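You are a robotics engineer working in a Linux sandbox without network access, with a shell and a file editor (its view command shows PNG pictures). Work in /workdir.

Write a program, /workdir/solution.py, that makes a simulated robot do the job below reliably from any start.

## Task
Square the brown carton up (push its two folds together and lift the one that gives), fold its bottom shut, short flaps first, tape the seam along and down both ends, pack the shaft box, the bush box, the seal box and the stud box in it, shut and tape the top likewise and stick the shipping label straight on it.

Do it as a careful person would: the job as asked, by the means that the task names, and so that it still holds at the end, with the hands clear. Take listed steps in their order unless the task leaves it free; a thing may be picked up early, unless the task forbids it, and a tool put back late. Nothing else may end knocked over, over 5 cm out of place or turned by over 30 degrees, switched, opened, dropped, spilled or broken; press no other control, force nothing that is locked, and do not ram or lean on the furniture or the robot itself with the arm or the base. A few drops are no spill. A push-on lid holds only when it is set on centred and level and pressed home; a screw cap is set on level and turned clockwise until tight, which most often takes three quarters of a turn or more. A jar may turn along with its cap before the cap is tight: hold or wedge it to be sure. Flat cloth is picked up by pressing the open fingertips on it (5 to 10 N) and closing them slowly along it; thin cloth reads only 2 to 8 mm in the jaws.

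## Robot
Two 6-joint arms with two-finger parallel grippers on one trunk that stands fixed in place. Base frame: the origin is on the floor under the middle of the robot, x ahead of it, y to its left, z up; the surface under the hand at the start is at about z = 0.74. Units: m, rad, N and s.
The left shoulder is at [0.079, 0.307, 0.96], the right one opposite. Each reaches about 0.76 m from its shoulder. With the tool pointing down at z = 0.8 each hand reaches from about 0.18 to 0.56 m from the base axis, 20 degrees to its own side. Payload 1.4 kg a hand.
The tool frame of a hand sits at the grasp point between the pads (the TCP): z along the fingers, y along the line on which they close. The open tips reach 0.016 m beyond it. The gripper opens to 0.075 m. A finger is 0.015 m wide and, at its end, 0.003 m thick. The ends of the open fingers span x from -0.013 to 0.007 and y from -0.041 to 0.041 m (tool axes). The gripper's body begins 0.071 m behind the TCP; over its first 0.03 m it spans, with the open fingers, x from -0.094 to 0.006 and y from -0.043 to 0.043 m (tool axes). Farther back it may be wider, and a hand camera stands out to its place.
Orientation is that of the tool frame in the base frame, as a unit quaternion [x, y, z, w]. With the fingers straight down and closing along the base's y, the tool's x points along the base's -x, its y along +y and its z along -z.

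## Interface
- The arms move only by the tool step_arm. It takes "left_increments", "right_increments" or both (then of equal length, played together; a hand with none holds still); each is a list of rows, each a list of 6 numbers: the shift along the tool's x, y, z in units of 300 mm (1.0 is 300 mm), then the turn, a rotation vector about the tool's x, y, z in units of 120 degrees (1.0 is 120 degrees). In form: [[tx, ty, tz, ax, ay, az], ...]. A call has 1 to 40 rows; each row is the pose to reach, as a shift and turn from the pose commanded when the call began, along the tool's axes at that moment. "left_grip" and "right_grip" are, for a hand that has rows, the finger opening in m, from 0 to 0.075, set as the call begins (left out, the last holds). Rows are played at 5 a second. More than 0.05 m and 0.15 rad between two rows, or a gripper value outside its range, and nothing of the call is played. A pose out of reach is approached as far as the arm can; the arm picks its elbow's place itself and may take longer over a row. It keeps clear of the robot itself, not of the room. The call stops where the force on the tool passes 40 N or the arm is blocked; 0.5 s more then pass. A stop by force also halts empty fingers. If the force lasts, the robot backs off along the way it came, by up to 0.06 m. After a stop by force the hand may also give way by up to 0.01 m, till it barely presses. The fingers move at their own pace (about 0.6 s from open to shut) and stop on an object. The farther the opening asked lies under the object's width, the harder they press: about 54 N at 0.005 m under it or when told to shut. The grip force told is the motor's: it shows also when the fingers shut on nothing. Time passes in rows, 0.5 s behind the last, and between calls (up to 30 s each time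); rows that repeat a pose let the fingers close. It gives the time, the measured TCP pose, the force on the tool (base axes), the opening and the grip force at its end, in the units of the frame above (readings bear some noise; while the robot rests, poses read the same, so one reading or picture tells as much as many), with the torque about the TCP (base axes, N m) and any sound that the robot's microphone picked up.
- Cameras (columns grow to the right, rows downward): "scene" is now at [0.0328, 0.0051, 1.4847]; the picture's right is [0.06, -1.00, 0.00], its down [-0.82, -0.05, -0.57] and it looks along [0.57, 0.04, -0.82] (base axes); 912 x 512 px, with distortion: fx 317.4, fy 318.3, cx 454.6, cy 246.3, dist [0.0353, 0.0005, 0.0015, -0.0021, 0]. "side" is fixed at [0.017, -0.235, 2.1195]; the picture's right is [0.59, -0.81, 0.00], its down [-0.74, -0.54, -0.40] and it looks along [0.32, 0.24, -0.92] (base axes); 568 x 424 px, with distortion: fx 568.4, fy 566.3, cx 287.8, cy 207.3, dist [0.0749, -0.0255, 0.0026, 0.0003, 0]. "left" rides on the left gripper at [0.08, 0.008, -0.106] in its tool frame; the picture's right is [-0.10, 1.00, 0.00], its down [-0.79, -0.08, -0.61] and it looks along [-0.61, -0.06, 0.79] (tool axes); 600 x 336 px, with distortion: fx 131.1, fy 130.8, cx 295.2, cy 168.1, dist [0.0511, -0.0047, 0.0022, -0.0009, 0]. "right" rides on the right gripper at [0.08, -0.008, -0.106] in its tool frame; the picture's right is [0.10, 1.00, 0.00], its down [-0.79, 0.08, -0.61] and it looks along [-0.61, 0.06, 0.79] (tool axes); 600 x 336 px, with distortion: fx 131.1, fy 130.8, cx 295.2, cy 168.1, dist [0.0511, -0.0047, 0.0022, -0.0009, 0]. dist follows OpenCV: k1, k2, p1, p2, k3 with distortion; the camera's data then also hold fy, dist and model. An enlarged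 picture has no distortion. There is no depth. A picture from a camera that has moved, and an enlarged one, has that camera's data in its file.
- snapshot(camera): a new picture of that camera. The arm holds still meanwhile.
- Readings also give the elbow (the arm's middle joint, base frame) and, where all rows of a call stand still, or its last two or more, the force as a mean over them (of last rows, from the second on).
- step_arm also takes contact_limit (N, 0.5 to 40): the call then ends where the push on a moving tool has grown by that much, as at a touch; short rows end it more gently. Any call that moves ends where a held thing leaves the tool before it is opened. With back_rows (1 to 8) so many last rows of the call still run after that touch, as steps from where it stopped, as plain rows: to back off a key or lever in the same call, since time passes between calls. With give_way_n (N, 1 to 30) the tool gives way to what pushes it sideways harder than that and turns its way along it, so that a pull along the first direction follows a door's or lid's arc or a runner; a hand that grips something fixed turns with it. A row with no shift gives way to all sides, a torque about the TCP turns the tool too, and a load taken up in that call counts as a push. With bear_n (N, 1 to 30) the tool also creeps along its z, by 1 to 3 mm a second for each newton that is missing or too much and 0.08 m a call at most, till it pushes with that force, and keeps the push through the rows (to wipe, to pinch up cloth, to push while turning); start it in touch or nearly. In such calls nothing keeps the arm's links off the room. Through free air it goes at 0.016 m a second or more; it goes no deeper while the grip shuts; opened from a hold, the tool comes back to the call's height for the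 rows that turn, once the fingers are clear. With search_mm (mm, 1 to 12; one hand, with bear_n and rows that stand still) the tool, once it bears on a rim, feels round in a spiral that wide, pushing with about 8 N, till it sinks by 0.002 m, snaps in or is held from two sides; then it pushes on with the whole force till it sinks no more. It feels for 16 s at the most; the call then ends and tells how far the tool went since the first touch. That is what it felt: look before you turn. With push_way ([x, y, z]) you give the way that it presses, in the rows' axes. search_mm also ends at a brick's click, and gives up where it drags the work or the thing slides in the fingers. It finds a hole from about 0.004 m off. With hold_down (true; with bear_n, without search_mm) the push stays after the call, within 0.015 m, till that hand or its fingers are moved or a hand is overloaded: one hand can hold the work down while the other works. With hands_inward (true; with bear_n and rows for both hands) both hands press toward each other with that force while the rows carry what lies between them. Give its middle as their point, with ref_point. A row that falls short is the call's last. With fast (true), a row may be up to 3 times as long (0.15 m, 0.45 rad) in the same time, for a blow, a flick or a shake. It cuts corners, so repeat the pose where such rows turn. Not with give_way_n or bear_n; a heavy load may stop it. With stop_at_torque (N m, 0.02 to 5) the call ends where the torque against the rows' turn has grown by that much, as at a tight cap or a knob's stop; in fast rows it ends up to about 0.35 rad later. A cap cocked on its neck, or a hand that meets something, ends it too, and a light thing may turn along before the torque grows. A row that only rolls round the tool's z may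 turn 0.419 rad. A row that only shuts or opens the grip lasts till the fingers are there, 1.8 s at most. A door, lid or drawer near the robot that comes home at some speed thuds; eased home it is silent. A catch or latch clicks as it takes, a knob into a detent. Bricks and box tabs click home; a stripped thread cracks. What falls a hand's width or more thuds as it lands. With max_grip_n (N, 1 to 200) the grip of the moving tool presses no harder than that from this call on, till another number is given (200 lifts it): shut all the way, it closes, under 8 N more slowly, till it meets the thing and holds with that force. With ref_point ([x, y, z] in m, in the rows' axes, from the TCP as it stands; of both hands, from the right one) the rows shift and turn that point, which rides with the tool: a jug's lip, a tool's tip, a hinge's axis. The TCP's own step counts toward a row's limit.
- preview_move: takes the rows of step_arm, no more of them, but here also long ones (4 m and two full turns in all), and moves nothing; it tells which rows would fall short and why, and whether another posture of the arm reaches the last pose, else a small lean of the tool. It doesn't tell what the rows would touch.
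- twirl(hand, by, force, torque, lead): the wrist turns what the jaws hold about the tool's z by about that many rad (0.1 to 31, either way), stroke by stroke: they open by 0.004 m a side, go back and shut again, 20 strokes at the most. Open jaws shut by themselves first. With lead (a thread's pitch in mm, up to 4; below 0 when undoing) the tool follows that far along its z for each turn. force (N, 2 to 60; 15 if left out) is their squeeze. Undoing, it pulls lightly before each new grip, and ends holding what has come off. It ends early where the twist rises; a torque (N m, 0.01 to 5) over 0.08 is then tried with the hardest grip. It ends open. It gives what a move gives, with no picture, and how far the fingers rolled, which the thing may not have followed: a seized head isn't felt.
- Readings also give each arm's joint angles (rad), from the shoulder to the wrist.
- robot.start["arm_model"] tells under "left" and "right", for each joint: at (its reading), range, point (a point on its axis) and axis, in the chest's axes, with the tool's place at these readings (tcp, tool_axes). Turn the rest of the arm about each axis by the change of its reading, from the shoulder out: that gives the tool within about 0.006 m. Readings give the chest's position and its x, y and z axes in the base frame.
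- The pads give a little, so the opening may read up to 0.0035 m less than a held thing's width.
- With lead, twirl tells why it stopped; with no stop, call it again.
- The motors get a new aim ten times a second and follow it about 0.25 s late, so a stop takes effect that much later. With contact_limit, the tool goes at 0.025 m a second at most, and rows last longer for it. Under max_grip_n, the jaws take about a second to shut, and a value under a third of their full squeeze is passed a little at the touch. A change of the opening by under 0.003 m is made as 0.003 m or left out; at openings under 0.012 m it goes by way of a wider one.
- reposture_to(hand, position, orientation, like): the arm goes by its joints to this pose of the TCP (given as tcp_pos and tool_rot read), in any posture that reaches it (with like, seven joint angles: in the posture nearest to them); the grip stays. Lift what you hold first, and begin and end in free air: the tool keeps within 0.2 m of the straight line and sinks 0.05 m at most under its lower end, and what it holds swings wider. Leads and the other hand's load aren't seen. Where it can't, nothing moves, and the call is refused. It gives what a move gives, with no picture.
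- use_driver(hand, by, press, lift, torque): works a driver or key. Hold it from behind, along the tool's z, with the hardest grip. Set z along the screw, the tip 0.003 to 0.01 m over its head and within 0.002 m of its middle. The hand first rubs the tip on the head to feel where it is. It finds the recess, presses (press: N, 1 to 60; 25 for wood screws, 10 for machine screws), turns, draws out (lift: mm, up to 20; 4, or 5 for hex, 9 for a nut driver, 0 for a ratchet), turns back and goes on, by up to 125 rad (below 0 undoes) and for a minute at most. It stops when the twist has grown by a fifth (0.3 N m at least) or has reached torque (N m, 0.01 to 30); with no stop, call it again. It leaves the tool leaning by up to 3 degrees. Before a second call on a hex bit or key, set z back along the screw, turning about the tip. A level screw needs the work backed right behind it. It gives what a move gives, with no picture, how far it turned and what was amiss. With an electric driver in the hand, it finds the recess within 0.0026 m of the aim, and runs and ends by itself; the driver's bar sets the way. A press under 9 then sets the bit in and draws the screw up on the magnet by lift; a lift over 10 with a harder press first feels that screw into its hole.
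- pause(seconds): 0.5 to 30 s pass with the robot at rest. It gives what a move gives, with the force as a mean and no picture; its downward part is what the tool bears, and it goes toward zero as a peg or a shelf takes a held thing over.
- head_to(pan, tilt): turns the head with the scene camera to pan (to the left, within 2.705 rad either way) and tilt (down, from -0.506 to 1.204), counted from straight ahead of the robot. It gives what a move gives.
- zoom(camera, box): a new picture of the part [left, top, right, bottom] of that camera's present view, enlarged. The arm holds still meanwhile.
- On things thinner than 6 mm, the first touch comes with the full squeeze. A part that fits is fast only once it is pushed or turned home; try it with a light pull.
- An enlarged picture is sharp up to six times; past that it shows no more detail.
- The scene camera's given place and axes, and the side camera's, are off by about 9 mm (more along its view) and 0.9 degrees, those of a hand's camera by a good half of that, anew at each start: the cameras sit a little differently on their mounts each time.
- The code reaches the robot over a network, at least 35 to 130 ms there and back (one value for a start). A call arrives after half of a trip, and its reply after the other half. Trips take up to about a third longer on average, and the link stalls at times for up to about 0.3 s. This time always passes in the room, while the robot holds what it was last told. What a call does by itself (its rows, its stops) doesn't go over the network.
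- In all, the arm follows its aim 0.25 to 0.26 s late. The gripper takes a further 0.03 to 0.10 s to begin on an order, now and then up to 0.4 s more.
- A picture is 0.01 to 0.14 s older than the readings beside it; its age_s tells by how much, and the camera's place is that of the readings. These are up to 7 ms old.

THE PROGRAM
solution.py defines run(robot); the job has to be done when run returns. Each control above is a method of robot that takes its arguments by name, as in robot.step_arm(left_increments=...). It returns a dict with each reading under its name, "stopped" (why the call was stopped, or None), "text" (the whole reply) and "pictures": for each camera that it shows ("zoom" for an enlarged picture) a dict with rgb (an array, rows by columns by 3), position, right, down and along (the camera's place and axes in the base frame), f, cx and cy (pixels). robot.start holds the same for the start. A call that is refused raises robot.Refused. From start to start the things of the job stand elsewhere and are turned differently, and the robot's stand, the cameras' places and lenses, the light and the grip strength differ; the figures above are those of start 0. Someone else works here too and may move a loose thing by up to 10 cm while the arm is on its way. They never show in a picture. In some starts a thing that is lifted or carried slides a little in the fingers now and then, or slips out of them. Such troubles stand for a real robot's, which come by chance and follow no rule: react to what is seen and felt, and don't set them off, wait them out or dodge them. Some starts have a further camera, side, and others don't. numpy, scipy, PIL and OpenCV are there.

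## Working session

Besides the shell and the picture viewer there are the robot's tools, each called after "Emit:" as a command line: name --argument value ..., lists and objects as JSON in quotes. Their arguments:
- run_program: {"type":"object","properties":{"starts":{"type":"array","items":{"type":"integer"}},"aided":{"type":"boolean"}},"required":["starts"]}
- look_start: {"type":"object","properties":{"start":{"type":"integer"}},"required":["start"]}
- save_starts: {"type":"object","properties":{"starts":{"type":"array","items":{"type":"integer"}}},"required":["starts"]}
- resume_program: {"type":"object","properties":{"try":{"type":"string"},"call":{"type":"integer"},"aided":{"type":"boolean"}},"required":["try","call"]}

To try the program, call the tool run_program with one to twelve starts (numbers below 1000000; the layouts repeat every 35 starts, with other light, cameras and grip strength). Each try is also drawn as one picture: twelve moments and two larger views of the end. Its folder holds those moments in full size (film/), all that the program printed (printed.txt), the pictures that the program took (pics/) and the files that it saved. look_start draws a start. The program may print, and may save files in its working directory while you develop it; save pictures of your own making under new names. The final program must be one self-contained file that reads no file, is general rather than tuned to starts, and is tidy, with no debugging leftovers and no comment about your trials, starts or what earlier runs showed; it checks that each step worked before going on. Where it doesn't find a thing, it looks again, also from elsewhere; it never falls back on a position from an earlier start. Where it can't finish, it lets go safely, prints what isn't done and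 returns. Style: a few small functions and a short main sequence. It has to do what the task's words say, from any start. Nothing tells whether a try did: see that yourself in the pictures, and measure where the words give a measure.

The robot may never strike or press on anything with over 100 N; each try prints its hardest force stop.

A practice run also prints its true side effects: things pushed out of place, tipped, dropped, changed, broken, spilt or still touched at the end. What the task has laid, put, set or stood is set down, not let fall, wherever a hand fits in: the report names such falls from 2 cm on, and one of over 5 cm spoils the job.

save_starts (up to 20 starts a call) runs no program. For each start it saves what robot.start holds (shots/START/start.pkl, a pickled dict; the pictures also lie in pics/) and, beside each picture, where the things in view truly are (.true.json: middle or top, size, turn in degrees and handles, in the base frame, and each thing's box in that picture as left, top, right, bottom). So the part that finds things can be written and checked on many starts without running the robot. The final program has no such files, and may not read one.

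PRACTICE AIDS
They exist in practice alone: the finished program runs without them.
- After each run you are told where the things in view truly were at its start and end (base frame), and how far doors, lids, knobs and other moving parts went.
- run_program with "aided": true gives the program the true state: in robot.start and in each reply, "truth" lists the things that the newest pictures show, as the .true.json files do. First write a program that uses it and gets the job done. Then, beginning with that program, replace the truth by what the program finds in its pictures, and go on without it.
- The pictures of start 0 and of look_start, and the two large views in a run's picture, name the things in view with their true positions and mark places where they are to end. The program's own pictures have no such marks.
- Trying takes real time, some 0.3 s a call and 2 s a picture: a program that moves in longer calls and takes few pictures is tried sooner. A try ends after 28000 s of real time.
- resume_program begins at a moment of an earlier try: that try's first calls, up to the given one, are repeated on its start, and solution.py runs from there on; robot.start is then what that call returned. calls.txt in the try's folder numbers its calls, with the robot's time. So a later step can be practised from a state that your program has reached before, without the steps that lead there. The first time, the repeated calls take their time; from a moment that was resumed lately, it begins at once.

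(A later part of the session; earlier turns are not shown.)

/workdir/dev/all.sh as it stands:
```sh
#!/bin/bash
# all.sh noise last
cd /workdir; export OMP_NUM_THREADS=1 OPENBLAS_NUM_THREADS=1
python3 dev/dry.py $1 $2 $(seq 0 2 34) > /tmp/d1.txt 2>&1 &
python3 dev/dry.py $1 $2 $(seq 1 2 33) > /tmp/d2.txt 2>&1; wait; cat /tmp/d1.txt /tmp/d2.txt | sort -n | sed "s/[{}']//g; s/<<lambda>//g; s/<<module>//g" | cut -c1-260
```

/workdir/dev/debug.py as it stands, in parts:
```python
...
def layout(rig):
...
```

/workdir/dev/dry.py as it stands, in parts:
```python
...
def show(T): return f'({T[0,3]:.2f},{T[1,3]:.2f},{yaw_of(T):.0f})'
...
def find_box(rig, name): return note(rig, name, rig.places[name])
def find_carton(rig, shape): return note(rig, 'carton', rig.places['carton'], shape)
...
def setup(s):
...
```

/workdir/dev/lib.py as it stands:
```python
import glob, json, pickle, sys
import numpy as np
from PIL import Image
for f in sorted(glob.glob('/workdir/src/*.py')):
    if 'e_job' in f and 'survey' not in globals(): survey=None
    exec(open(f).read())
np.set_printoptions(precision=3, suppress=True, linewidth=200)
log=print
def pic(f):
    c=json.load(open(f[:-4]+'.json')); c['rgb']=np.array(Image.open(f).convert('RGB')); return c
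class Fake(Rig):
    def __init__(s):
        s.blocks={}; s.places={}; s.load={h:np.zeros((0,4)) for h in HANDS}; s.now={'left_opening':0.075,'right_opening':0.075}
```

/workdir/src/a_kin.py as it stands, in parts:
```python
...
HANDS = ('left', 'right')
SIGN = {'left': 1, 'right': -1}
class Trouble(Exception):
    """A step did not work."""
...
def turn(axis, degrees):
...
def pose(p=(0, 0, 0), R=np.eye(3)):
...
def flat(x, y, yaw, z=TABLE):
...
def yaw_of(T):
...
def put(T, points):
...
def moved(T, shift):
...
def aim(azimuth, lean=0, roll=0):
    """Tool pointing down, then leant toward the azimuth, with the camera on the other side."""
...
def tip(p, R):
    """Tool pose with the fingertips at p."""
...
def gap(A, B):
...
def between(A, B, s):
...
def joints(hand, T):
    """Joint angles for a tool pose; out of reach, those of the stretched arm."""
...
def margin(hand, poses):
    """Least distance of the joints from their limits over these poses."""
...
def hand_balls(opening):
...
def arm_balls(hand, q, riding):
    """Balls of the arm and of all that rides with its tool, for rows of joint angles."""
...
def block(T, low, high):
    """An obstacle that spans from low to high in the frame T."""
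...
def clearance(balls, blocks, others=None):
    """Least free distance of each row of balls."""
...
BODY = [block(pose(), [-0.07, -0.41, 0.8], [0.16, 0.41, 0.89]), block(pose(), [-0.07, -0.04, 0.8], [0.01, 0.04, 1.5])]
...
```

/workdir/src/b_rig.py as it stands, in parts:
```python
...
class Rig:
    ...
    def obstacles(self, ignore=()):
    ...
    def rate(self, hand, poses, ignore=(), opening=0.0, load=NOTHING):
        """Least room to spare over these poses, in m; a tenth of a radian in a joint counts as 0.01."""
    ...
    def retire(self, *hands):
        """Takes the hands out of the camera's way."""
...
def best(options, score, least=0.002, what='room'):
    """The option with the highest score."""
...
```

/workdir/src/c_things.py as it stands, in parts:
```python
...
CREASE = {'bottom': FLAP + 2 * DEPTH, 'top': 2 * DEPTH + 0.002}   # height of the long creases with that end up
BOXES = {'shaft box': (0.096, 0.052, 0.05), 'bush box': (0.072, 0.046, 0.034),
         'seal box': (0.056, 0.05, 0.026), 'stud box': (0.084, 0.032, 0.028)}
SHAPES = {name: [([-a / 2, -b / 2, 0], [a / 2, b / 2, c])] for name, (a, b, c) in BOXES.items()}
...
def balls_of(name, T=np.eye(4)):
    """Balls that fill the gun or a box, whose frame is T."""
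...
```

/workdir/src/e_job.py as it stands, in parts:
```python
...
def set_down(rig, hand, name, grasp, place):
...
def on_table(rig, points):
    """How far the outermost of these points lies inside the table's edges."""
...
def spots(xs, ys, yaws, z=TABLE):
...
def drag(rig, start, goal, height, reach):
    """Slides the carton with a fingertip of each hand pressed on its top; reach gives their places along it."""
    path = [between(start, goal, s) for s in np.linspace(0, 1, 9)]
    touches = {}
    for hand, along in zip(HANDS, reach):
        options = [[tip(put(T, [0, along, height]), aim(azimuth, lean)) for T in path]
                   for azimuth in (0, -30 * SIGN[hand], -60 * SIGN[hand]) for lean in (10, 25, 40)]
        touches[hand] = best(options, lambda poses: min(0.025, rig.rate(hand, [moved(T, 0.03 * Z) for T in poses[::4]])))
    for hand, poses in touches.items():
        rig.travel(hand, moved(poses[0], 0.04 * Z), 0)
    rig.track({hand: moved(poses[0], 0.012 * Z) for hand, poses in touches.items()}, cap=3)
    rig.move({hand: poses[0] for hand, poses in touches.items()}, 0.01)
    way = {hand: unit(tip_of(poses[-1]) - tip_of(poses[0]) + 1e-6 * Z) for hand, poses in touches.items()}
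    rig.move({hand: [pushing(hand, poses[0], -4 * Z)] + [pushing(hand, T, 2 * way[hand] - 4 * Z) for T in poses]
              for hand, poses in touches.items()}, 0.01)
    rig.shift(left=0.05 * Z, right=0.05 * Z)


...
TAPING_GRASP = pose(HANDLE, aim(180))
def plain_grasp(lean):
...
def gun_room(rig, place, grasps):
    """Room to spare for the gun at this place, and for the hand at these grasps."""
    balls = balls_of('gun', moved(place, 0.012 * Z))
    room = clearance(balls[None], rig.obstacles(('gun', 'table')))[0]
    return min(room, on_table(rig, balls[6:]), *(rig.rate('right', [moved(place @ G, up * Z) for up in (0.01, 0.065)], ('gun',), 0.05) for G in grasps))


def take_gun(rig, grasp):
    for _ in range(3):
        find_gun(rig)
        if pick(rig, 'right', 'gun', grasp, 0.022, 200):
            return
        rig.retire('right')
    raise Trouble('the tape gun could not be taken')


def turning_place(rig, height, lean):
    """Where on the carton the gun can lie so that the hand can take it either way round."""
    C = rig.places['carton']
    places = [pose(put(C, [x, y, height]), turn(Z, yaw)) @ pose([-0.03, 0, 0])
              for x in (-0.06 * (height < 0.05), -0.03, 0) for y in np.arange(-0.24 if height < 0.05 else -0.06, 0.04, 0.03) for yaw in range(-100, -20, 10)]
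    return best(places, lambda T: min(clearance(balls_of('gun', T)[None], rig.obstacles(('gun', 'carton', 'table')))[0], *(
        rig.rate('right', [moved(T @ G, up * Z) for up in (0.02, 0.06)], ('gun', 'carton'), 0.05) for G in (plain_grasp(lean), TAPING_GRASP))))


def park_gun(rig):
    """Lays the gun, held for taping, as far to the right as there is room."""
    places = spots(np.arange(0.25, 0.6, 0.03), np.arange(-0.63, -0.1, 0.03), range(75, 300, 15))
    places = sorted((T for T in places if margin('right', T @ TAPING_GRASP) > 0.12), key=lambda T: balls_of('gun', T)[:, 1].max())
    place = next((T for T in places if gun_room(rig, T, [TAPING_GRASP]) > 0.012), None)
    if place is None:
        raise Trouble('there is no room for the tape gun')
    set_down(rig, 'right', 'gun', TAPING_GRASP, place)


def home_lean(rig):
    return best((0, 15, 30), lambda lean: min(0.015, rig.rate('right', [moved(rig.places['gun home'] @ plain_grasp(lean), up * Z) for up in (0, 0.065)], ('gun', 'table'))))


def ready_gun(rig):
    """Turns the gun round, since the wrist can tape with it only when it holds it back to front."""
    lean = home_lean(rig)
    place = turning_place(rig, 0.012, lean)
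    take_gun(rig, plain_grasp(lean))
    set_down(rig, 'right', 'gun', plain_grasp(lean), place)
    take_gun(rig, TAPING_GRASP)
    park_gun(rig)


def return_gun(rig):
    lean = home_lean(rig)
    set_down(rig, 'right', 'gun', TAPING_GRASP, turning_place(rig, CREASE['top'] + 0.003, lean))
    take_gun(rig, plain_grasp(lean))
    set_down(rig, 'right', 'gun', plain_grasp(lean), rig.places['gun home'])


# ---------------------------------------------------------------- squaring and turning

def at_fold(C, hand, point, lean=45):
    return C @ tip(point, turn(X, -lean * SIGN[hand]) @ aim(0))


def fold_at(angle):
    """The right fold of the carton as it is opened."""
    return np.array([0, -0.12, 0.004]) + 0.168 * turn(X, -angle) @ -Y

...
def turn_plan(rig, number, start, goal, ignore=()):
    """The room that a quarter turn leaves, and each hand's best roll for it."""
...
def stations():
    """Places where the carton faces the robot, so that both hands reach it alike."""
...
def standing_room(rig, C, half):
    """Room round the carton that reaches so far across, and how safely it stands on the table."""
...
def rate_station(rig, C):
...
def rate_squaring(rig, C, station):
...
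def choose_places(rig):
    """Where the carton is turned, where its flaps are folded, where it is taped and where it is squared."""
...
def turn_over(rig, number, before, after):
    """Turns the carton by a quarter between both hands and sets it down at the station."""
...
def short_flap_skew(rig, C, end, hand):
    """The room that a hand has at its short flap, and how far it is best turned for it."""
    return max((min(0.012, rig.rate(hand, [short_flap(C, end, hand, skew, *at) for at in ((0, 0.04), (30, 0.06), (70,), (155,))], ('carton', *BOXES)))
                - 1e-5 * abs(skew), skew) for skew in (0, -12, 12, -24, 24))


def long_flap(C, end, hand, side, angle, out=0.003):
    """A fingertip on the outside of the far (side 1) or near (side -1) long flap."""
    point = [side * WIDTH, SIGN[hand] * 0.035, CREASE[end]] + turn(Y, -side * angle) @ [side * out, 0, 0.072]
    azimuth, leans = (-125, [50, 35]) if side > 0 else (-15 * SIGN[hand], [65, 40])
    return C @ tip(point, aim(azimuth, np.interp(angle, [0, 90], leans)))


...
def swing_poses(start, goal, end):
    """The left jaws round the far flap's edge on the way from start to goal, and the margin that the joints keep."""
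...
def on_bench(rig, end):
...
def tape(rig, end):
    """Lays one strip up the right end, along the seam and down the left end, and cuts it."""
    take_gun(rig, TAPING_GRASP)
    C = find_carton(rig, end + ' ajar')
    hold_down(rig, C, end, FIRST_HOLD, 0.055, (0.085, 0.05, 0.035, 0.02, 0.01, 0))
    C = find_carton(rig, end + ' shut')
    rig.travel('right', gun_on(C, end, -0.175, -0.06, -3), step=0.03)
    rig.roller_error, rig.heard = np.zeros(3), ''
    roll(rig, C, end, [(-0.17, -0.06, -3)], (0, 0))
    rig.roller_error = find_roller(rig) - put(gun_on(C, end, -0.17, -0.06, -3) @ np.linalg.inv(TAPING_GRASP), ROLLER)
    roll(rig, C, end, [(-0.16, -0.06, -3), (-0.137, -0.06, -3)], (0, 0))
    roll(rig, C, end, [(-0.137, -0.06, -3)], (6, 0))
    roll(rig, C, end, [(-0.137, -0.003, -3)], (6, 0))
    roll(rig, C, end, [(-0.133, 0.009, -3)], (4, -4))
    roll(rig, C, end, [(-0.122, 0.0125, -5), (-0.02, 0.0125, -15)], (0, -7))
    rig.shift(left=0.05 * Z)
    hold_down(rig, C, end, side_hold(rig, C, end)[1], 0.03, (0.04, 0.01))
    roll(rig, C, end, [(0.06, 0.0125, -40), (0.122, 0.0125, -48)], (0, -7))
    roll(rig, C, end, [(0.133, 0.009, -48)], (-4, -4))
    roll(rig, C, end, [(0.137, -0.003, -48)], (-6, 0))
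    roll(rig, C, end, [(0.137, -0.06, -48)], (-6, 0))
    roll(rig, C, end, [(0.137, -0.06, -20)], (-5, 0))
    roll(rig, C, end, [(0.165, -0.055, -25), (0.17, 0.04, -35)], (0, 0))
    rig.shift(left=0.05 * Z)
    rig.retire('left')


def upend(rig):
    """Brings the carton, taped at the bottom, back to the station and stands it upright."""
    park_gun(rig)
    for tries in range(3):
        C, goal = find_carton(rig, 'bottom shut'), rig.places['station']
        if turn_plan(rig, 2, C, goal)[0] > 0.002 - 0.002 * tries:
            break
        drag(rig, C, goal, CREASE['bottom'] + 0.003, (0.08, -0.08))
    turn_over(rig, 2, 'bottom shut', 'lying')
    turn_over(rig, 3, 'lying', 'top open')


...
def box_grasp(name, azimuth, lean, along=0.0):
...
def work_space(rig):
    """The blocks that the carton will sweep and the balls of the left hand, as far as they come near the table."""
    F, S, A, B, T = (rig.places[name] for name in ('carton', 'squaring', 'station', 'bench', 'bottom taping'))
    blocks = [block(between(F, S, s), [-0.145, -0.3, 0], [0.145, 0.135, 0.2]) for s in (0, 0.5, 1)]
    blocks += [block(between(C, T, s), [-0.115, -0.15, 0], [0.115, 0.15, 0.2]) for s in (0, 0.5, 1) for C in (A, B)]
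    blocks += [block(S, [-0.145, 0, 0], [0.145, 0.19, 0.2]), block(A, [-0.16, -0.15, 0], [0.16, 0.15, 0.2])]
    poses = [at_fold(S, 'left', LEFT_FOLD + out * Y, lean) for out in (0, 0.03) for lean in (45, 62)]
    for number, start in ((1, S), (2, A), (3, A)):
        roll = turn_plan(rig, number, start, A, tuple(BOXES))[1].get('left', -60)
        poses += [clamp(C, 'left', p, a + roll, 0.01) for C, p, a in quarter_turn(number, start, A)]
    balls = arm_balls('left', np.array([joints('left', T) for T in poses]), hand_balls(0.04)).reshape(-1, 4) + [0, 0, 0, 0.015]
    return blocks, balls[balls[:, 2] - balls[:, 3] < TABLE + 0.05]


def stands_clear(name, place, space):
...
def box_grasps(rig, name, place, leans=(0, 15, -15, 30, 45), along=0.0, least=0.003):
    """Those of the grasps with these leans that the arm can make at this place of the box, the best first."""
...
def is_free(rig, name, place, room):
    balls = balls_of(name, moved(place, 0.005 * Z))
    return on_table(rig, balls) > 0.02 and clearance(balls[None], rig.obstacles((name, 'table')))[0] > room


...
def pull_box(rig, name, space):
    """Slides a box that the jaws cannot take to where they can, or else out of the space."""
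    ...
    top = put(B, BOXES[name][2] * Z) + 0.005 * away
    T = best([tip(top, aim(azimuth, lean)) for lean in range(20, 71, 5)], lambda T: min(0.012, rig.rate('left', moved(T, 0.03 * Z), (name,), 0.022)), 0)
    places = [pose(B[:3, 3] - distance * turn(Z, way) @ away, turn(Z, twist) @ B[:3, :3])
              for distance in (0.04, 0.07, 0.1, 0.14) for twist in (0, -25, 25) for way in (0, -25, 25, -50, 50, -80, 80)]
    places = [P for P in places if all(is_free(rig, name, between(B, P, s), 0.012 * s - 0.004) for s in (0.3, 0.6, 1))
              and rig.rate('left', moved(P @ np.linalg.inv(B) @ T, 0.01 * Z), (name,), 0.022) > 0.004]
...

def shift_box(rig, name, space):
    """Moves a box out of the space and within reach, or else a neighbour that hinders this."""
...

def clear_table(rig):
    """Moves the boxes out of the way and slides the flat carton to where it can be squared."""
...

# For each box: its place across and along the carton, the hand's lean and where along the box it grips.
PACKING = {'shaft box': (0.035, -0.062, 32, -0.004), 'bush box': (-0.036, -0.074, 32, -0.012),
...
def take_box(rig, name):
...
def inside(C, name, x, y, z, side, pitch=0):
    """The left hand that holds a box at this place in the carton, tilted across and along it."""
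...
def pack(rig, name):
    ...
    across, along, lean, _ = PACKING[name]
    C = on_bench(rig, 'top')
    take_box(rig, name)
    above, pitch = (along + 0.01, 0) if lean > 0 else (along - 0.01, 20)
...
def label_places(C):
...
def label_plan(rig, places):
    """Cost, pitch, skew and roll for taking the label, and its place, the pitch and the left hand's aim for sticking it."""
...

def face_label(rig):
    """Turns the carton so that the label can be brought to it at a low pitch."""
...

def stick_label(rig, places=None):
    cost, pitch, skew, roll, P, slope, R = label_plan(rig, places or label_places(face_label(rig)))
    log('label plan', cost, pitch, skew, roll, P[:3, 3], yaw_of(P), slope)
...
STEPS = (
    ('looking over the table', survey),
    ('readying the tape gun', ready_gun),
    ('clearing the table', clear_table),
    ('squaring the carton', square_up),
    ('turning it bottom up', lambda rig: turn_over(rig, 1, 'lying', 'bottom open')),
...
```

```bash
cd /workdir && cat > /tmp/t4.py <<'EOF'
import sys; sys.argv=['x']
exec(open('/workdir/dev/dry.py').read().split("if __name__")[0])
NOISE=0; RNG=np.random.default_rng(0)
rig=setup(10); ready_gun(rig); print(show(rig.places['gun']), rig.table, rig.blocks['leaflet'][0][0][:3,3])
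st=best(stations(), lambda C: min(rate_station(rig, C), 0.01) - 0.02 * gap(C, flat(0.44, 0, 0))[0], -1); print(show(st), rate_station(rig,st))
for C in (flat(0.45,0,0),flat(0.42,0,0),flat(0.45,0.04,0),flat(0.42,0.04,0),flat(0.48,0.03,4),flat(0.45,0.08,8)):
    print(show(C), np.array([standing_room(rig, C, 0.1), 0.1 * swing_poses(C, C, 'bottom')[0], 0.1 * margin('left', inside(C, 'stud box', -0.036, 0.012, 0.02, 0)),
               rig.rate('left', long_flap(C, 'top', 'left', -1, 0, 0.025), ('carton', *BOXES)),
               *(short_flap_skew(rig, C, end, hand)[0] for hand in HANDS for end in CREASE)]))
for s,name in ((6,'stud box'),(8,'seal box'),(24,None)):
    rig=setup(s)
    for n,step in STEPS[1:13]:
        try: step(rig)
        except Trouble as e: print(s,n,e); break
    print({b:show(rig.places[b]) for b in BOXES if b in rig.blocks}, show(rig.places['carton']), 'near',rig.table[0][0,3]-rig.table[1][0])
    for b in BOXES:
        if b in rig.blocks: print(b,[round(rig.rate('left',[moved(rig.places[b]@pose(R=turn(Z,f))@box_grasp(b,0,l),u*Z) for u in (0.005,0.065)],(b,),0.07),3) for f in (0,180) for l in (-30,-15,0,15,30)])
EOF
python3 /tmp/t4.py
```

```text
(0.46,-0.27,165) (array([[ 1.   ,  0.   ,  0.   ,  0.658],
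       [ 0.   ,  1.   ,  0.   ,  0.006],
       [ 0.   ,  0.   ,  1.   , -1.   ],
       [ 0.   ,  0.   ,  0.   ,  1.   ]]), array([0.35 , 0.648, 1.   ])) [0.884 0.058 0.869]
(0.45,0.15,15) 0.002235319115064094
(0.45,0.00,0) [0.048 0.015 0.034 0.002 0.012 0.012 0.012 0.012]
(0.42,0.00,0) [ 0.022  0.015  0.044 -0.017  0.012  0.012  0.012  0.012]
(0.45,0.04,0) [0.052 0.015 0.048 0.002 0.012 0.012 0.012 0.012]
(0.42,0.04,0) [ 0.022  0.015  0.057 -0.017  0.012  0.012  0.012  0.012]
(0.48,0.03,4) [0.073 0.015 0.029 0.027 0.012 0.012 0.012 0.012]
(0.45,0.08,8) [ 0.035  0.015  0.054 -0.007  0.012  0.012  0.012  0.012]
6 packing the stud box there is no room
{'stud box': '(0.19,0.22,-98)'} (0.48,0.03,4) near 0.21200000000000008
stud box [np.float64(-0.03), np.float64(-0.029), np.float64(-0.028), np.float64(-0.025), np.float64(-0.022), np.float64(-0.012), np.float64(-0.014), np.float64(-0.016), np.float64(-0.018), np.float64(-0.022)]
8 packing the seal box there is no room
{'seal box': '(0.63,0.14,178)', 'stud box': '(0.32,0.45,0)'} (0.45,0.08,0) near 0.20400000000000007
seal box [np.float64(-0.082), np.float64(-0.081), np.float64(-0.082), np.float64(-0.085), np.float64(-0.089), np.float64(-0.038), np.float64(-0.02), np.float64(-0.02), np.float64(-0.02), np.float64(-0.066)]
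stud box [np.float64(0.009), np.float64(0.009), np.float64(0.01), np.float64(0.01), np.float64(0.011), np.float64(-0.035), np.float64(-0.04), np.float64(-0.049), np.float64(-0.058), np.float64(-0.069)]
24 clearing the table there is no room
{'shaft box': '(0.56,0.28,6)', 'bush box': '(0.47,0.43,120)', 'seal box': '(0.28,0.38,0)', 'stud box': '(0.20,0.26,95)'} (0.36,0.15,0) near 0.20800000000000007
shaft box [np.float64(-0.042), np.float64(-0.022), np.float64(-0.02), np.float64(0.023), np.float64(0.024), np.float64(-0.091), np.float64(-0.091), np.float64(-0.092), np.float64(-0.094), np.float64(-0.096)]
bush box [np.float64(0.009), np.float64(0.009), np.float64(0.01), np.float64(0.01), np.float64(0.011), np.float64(0.003), np.float64(0.009), np.float64(0.01), np.float64(0.01), np.float64(0.011)]
seal box [np.float64(0.009), np.float64(0.009), np.float64(0.006), np.float64(-0.023), np.float64(-0.043), np.float64(-0.048), np.float64(-0.057), np.float64(-0.067), np.float64(-0.076), np.float64(-0.084)]
stud box [np.float64(-0.022), np.float64(-0.021), np.float64(-0.02), np.float64(-0.018), np.float64(-0.023), np.float64(-0.01), np.float64(-0.011), np.float64(-0.013), np.float64(-0.014), np.float64(-0.015)]
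```

```bash
cd /workdir && python3 - <<'EOF'
s=open('src/e_job.py').read()
s=s.replace("""*(rig.rate('right', [moved(place @ G, up * Z) for up in (0.01, 0.065)], ('gun',), 0.05) for G in grasps))""","""*(rig.rate('right', moved(place @ G, up * Z), ('gun',), 0.05) + 0.3 * (up - 0.01) for G in grasps for up in (0.01, 0.05)))""")
s=s.replace("azimuth, leans = (-125, [50, 35]) if side > 0 else (-15 * SIGN[hand], [65, 40])","azimuth, leans = (-125, [50, 35]) if side > 0 else (15, [65, 40]) if hand == 'right' else (-50, [55, 35])")
s=s.replace("for azimuth in (0, -30 * SIGN[hand], -60 * SIGN[hand]) for lean in (10, 25, 40)]","for lean in (10, 25, 40, 55) for azimuth in (0, -30 * SIGN[hand], -60 * SIGN[hand])]")
s=s.replace("""        touches[hand] = best(options, lambda poses: min(0.025, rig.rate(hand, [moved(T, 0.03 * Z) for T in poses[::4]])))""","""        touches[hand] = best(options, lambda poses: min(0.02, rig.rate(hand, [moved(T, up * Z) for T in poses[::4] for up in (0.01, 0.04)], ('carton',))), 0)""")
s=s.replace("""    T = best([tip(top, aim(azimuth, lean)) for lean in range(20, 71, 5)], lambda T: min(0.012, rig.rate('left', moved(T, 0.03 * Z), (name,), 0.022)), 0)
""","""    touches = [tip(top, aim(azimuth + skew, lean)) for skew in (0, -25, 25) for lean in (*range(20, 71, 5), 0, -20, -35)]
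    T = best(touches, lambda T: min(0.01, rig.rate('left', [moved(T, up * Z) for up in (0.005, 0.03)], (name,), 0.022)), -1)
""")
s=s.replace("for way in (0, -25, 25, -50, 50, -80, 80)]\n    places = [P for P in places if all(is_free(rig, name, between(B, P, s), 0.012 * s - 0.004) for s in (0.3, 0.6, 1))","for way in (0, -25, 25, -50, 50, -75, 75, -100, 100, -140, 140, 180)]\n    places = [P for P in places if all(is_free(rig, name, between(B, P, s), 0.012 * s - 0.004) for s in (0.3, 0.6, 1))")
s=s.replace("    return on_table(rig, balls) > 0.02 and clearance(","    return on_table(rig, balls) > min(0.02, on_table(rig, balls_of(name, rig.places[name]))) and clearance(")
s=s.replace("    places = [P for P in places if all(is_free(","    places = [P for P in places if rig.rate('left', moved(T, 0.01 * Z), (name,), 0.022) > 0 and all(is_free(")
s=s.replace("block(A, [-0.16, -0.15, 0], [0.16, 0.15, 0.2])]","block(A, [-0.16, -0.15, 0], [0.16, 0.15, 0.2]),\n               block(B, [0, -0.3, 0], [0.45, 0.17, 0.2])]")
a=s.index('def clear_table('); b=s.index('# For each box: its place')
s=s[:a]+'''def clear_boxes(rig, zone, space):
    """Moves the boxes that stand in the zone to outside the space."""
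    for _ in range(12):
        in_the_way = [name for name in BOXES if stands_clear(name, find_box(rig, name), zone) < -0.004]
        if not in_the_way:
            return
        shift_box(rig, min(in_the_way, key=lambda name: (not box_grasps(rig, name, rig.places[name]), rig.places[name][0, 3])), space)
    raise Trouble('the boxes could not be moved out of the way')


def clear_table(rig):
    """Slides the flat carton to where it can be squared, and moves the boxes out of the way."""
    choose_places(rig)
    goal = rig.places['squaring']
    least = min(0.004, rate_squaring(rig, goal, rig.places['station']) - 0.001)
    for tries in range(4):
        C, space = find_carton(rig, 'flat'), work_space(rig)
        if gap(C, goal)[0] < 0.025 and rate_squaring(rig, C, rig.places['station']) > least - 0.003 * tries:
            return clear_boxes(rig, space, space)
        clear_boxes(rig, (space[0][:3], None), space)
        drag(rig, C, goal, 0.01, (0.04, -0.2))
        rig.retire('right')
    raise Trouble('the flat carton could not be slid into place')


'''+s[b:]
s=s.replace("""    C = on_bench(rig, 'top')
    take_box(rig, name)""","""    rig.retire('right')
    C = on_bench(rig, 'top')
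    take_box(rig, name)""")
# ending
a=s.index('def return_gun('); b=s.index('# ---------------------------------------------------------------- squaring')
s=s[:a]+'''def return_gun(rig):
    """Slides the finished carton to where the label can be put on, and turns the gun round on it again."""
    park_gun(rig)
    lean, home = home_lean(rig, ('carton',)), balls_of('gun', rig.places['gun home'])[None]
    goals = [C for C in spots((0.44, 0.48), (0.05, 0.09, 0.13), (25, 0, 90))
             if standing_room(rig, C, 0.1) > 0.01 and clearance(home, [block(C, *SHAPES['top shut'][0])])[0] > 0.03]
    goals = [C for yaw in (25, 0, 90) for C in goals if abs(yaw_of(C) - yaw) < 1 and turning_place(rig, C, CREASE['top'] + 0.003, lean)[0] > 0.008]
    goal = best([next(C for C in goals if round(yaw_of(C)) == yaw) for yaw in {round(yaw_of(C)) for C in goals}], lambda C: 200 - label_plan(rig, label_places(C))[0])
    slide_shut(rig, 'top', goal, lambda C, tries: gap(C, goal)[0] < 0.02 and gap(C, goal)[1] < 0.15)
    take_gun(rig, TAPING_GRASP)
    set_down(rig, 'right', 'gun', TAPING_GRASP, turning_place(rig, rig.places['carton'], CREASE['top'] + 0.003, lean)[1])
    take_gun(rig, plain_grasp(lean))
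    set_down(rig, 'right', 'gun', plain_grasp(lean), rig.places['gun home'])


'''+s[b:]
a=s.index('def turning_place('); b=s.index('def park_gun(')
s=s[:a]+'''def turning_place(rig, C, height, lean):
    """The room at the place on the carton where the gun can lie so that the hand can take it either way round, and that place."""
    def room(T):
        poses = [moved(T @ G, up * Z) for G in (plain_grasp(lean), TAPING_GRASP) for up in (0.02, 0.055)]
        spare = 0.1 * margin('right', poses)
        return spare if spare < 0 else min(clearance(balls_of('gun', T)[None], rig.obstacles(('gun', 'carton', 'table')))[0], rig.rate('right', poses, ('gun', 'carton'), 0.05))

    xs, ys = ((-0.06, -0.03, 0), np.arange(-0.24, 0.04, 0.03)) if height < 0.05 else ((-0.03, 0), (-0.06, -0.03, 0, 0.03))
    places = [pose(put(C, [x, y, height]), turn(Z, yaw)) @ pose([-0.03, 0, 0]) for x in xs for y in ys for yaw in range(-100, -20, 10)]
    return max(((room(T), T) for T in places), key=lambda pair: pair[0])


'''+s[b:]
s=s.replace("place = turning_place(rig, 0.012, lean)","place = turning_place(rig, rig.places['carton'], 0.012, lean)[1]")
s=s.replace("def home_lean(rig):","def home_lean(rig, ignore=()):").replace("for up in (0, 0.065)], ('gun', 'table'))))","for up in (0, 0.065)], ('gun', 'table') + ignore)))")
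a=s.index('def upend('); b=s.index("    turn_over(rig, 2")
s=s[:a]+'''def slide_shut(rig, end, goal, serves):
    """Slides the taped carton toward the goal until its place serves."""
    for tries in range(4):
        C = find_carton(rig, end + ' shut')
        if serves(C, tries):
            return
        drag(rig, C, goal, CREASE[end] + 0.003, (0.08, -0.08))
    raise Trouble('the carton could not be slid into place')


def upend(rig):
    """Brings the carton, taped at the bottom, back to the station and stands it upright."""
    park_gun(rig)
    goal = rig.places['station']
    slide_shut(rig, 'bottom', goal, lambda C, tries: turn_plan(rig, 2, C, goal)[0] > 0.002 - 0.002 * tries)
'''+s[b:]
a=s.index('def face_label('); b=s.index('def stick_label(')
s=s[:a]+s[b:]
s=s.replace("label_places(face_label(rig))","label_places(find_carton(rig, 'top shut'))")
open('src/e_job.py','w').write(s)
EOF
dev/all.sh 1 17 | sed 's/gun: [0-9], //; s/: /:/g' | sed -E 's/ \(.*\) / /'
```

```text
0 t 1024 cpu 26 drag:5, stud:2, seal:2, swin:4, slid:1, shaf:1, bush:1  l bush box -0.007 slide_box<pull_box; arms -0.033 drag<slide_shut; arms -0.041 travel<pick; arms -0.046 travel<se
1 t 997 cpu 21 stud:2, seal:2, slid:1, bush:2, swin:2, drag:2, shaf:1  
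2 t 972 cpu 23 bush:2, seal:2, drag:3, stud:2, swin:2, shaf:2  
3 t 976 cpu 23 stud:2, swin:2, drag:2, slid:2, shaf:1, bush:1, seal:1  
4 t 1002 cpu 24 bush:2, drag:3, stud:2, seal:2, shaf:2, swin:2  
5 t 987 cpu 24 drag:3, stud:2, bush:2, slid:2, swin:2, shaf:1, seal:2  
6 t 989 cpu 22 seal:2, drag:3, shaf:2, swin:2, bush:2, slid:1, stud:1  
7 t 994 cpu 24 bush:2, slid:2, stud:2, shaf:2, swin:2, drag:2, seal:2  r joint3 -0.093 set_down<park_gun; r joint3 -0.051 travel<crack_open; r joint3 -0.051 travel<drag
8 t 969 cpu 23 drag:3, stud:2, seal:2, swin:2, slid:1, shaf:1, bush:1  r joint3 -0.200 insist<fold_short_flaps; r joint3 -0.200 insist<let_go
9 t 973 cpu 24 drag:3, stud:2, slid:1, bush:2, swin:2, shaf:1, seal:1  arms -0.029 drag<slide_shut; arms -0.051 travel<pick; arms -0.059 travel<set_down; arms -0.055 set_down<return_gun;
10 t 992 cpu 21 drag:3, stud:2, swin:2, slid:2, shaf:1, bush:1, seal:1  
11 t 972 cpu 23 drag:3, stud:2, shaf:2, swin:2, slid:2, bush:1, seal:1  
12 t 946 cpu 18 seal:2, drag:3, bush:2, swin:2, shaf:1, stud:1  
13 t 1008 cpu 23 drag:4, seal:2, swin:2, slid:1, shaf:2, bush:1, stud:1  
14 t 937 cpu 19 stud:2, drag:3, swin:2, shaf:1, bush:1, seal:1  
15 t 946 cpu 21 drag:3, seal:2, swin:2, shaf:1, bush:1, stud:1  
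16 t 991 cpu 23 drag:3, seal:2, bush:2, shaf:2, swin:2, stud:1  l joint3 -0.200 swing_to<fold_long_flaps
17 t 976 cpu 24 drag:3, stud:2, swin:2, slid:1, shaf:1, bush:1, seal:1  
18 t 972 cpu 20 shaf:2, drag:3, stud:2, seal:2, swin:2, bush:1  
19 t 946 cpu 22 drag:3, seal:2, swin:2, shaf:1, bush:1, stud:1  
20 t 975 cpu 24 drag:3, stud:2, bush:2, swin:2, slid:1, shaf:1, seal:1  
21 t 50 cpu 3 gun:2 FAIL 2 there is no room @best<choose_places<clear_table r joint3 -0.147 set_down<park_gun
22 t 944 cpu 22 drag:3, shaf:2, swin:2, bush:1, seal:1, stud:1  
23 t 460 cpu 25 drag:2, swin:1 FAIL 9 the arm found no free way @route<travel<retire<pack 
24 t 110 cpu 11 drag:1, bush:1, seal:2 FAIL 2 the stud box cannot be moved @shift_box<clear_boxes<clear_table 
25 t 993 cpu 22 drag:3, stud:2, bush:2, swin:2, shaf:1, seal:2  
26 t 977 cpu 24 drag:3, stud:2, bush:2, swin:2, slid:2, shaf:1, seal:1  l bush box -0.004 slide_box<pull_box
27 t 982 cpu 25 drag:3, stud:2, shaf:2, swin:2, bush:1, slid:1, seal:1  r joint3 -0.200 insist<fold_short_flaps; r joint3 -0.086 insist<let_go; arms -0.033 drag<slide_shut; arms -0.046
28 t 978 cpu 25 drag:5, seal:2, bush:2, swin:2, shaf:1, stud:1  r joint3 -0.200 insist<fold_short_flaps; r joint3 -0.101 insist<let_go
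29 t 944 cpu 23 drag:3, bush:2, swin:2, slid:1, shaf:1, seal:1, stud:1  
30 t 985 cpu 26 drag:3, stud:2, bush:2, slid:1, swin:2, shaf:2, seal:1  
31 t 939 cpu 23 drag:3, stud:2, swin:2, shaf:1, bush:1, slid:1, seal:1  
32 t 954 cpu 22 shaf:2, drag:3, seal:2, swin:2, bush:1, stud:1  r joint3 -0.200 insist<fold_short_flaps; r joint3 -0.090 insist<let_go
33 t 1017 cpu 24 bush:2, shaf:2, drag:3, stud:2, seal:2, swin:2  
34 t 975 cpu 24 drag:3, seal:2, bush:2, swin:2, slid:1, shaf:1, stud:1  
```

```bash
cd /workdir && python3 - <<'EOF'
s=open('src/e_job.py').read()
a=s.index("    touches = {}\n"); b=s.index("    for hand, poses in touches.items():\n        rig.travel")
s=s[:a]+'''    touches, others = {}, [None] * 3
    for hand, along in zip(HANDS, reach):
        def balls(poses):
            return arm_balls(hand, np.array([joints(hand, T) for T in poses[::4]]), hand_balls(0))

        def room(poses):
            apart = min(clearance(mine[None], [], theirs)[0] for mine, theirs in zip(balls(poses), others))
            return min(0.02, apart - 0.01, rig.rate(hand, [moved(T, up * Z) for T in poses[::4] for up in (0.01, 0.04)], ('carton',)))

        touches[hand] = best([[tip(put(T, [0, along, height]), aim(-azimuth * SIGN[hand], lean)) for T in path]
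                              for lean in (25, 10, 40, 55) for azimuth in (45, 20, 70, 0)], room, -0.005)
        others = balls(touches[hand])
'''+s[b:]
s=s.replace("""    take_gun(rig, TAPING_GRASP)
    set_down(rig, 'right', 'gun', TAPING_GRASP, turning_place""","""    rig.retire('left')
    take_gun(rig, TAPING_GRASP)
    set_down(rig, 'right', 'gun', TAPING_GRASP, turning_place""")
s=s.replace("((0, 0.04), (30, 0.06), (70,), (155,))]","((0, 0.04), (30, 0.06), (70,), (97,), (155,))]")
open('src/e_job.py','w').write(s)
EOF
cat > dev/x_probe.py <<'EOF'
def probe(rig):
    rng = np.random.default_rng(0); out = []; S = rig.told['right']
    while len(out) < 150:
        T = tip([rng.uniform(0.2, 0.36), rng.uniform(-0.5, -0.1), rng.uniform(0.76, 0.86)], aim(rng.uniform(-70, 70), rng.uniform(10, 75), rng.choice([90, -90, 0])))
        if margin('right', T) < 0.1: continue
        b = arm_balls('right', joints('right', T), hand_balls(0.04)); c = clearance(b, BODY)[0]
        if not -0.02 < c < 0.04: continue
        steps = np.linalg.inv(S) @ np.array([moved(T, [0.1, -0.05, 0.12]), moved(T, [0.05, 0, 0.04]), T])
        r = rig.robot.preview_move(right_increments=np.c_[steps[:, :3, 3] / 0.3, Rotation.from_matrix(steps[:, :3, :3]).as_rotvec() / np.radians(120)].tolist())
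        out.append((T, c, r['text']))
    pickle.dump(out, open('probe.pk', 'wb'))
def choose(rig):
    if layout(rig) == 32: return (STEPS[0], ('probe', probe))
EOF
OMP_NUM_THREADS=1 python3 dev/dry.py 1 17 0 9 | cut -c1-250; python3 build.py aid +dev/x_probe.py
```

```text
0 t 1038 cpu 28 {'gun': 6, 'drag': 5, 'stud': 2, 'seal': 2, 'swin': 4, 'slid': 1, 'shaf': 1, 'bush': 1} (0.38,0.18,17) (0.45,0.12,14) (0.45,0.08,0) (0.45,-0.03,55)  l bush box -0.007 slide_box<pull_box
9 t 985 cpu 25 {'gun': 6, 'drag': 3, 'stud': 2, 'slid': 1, 'bush': 2, 'swin': 2, 'shaf': 1, 'seal': 1} (0.40,0.06,11) (0.45,0.00,0) (0.45,0.00,0) (0.42,-0.03,55)  
```

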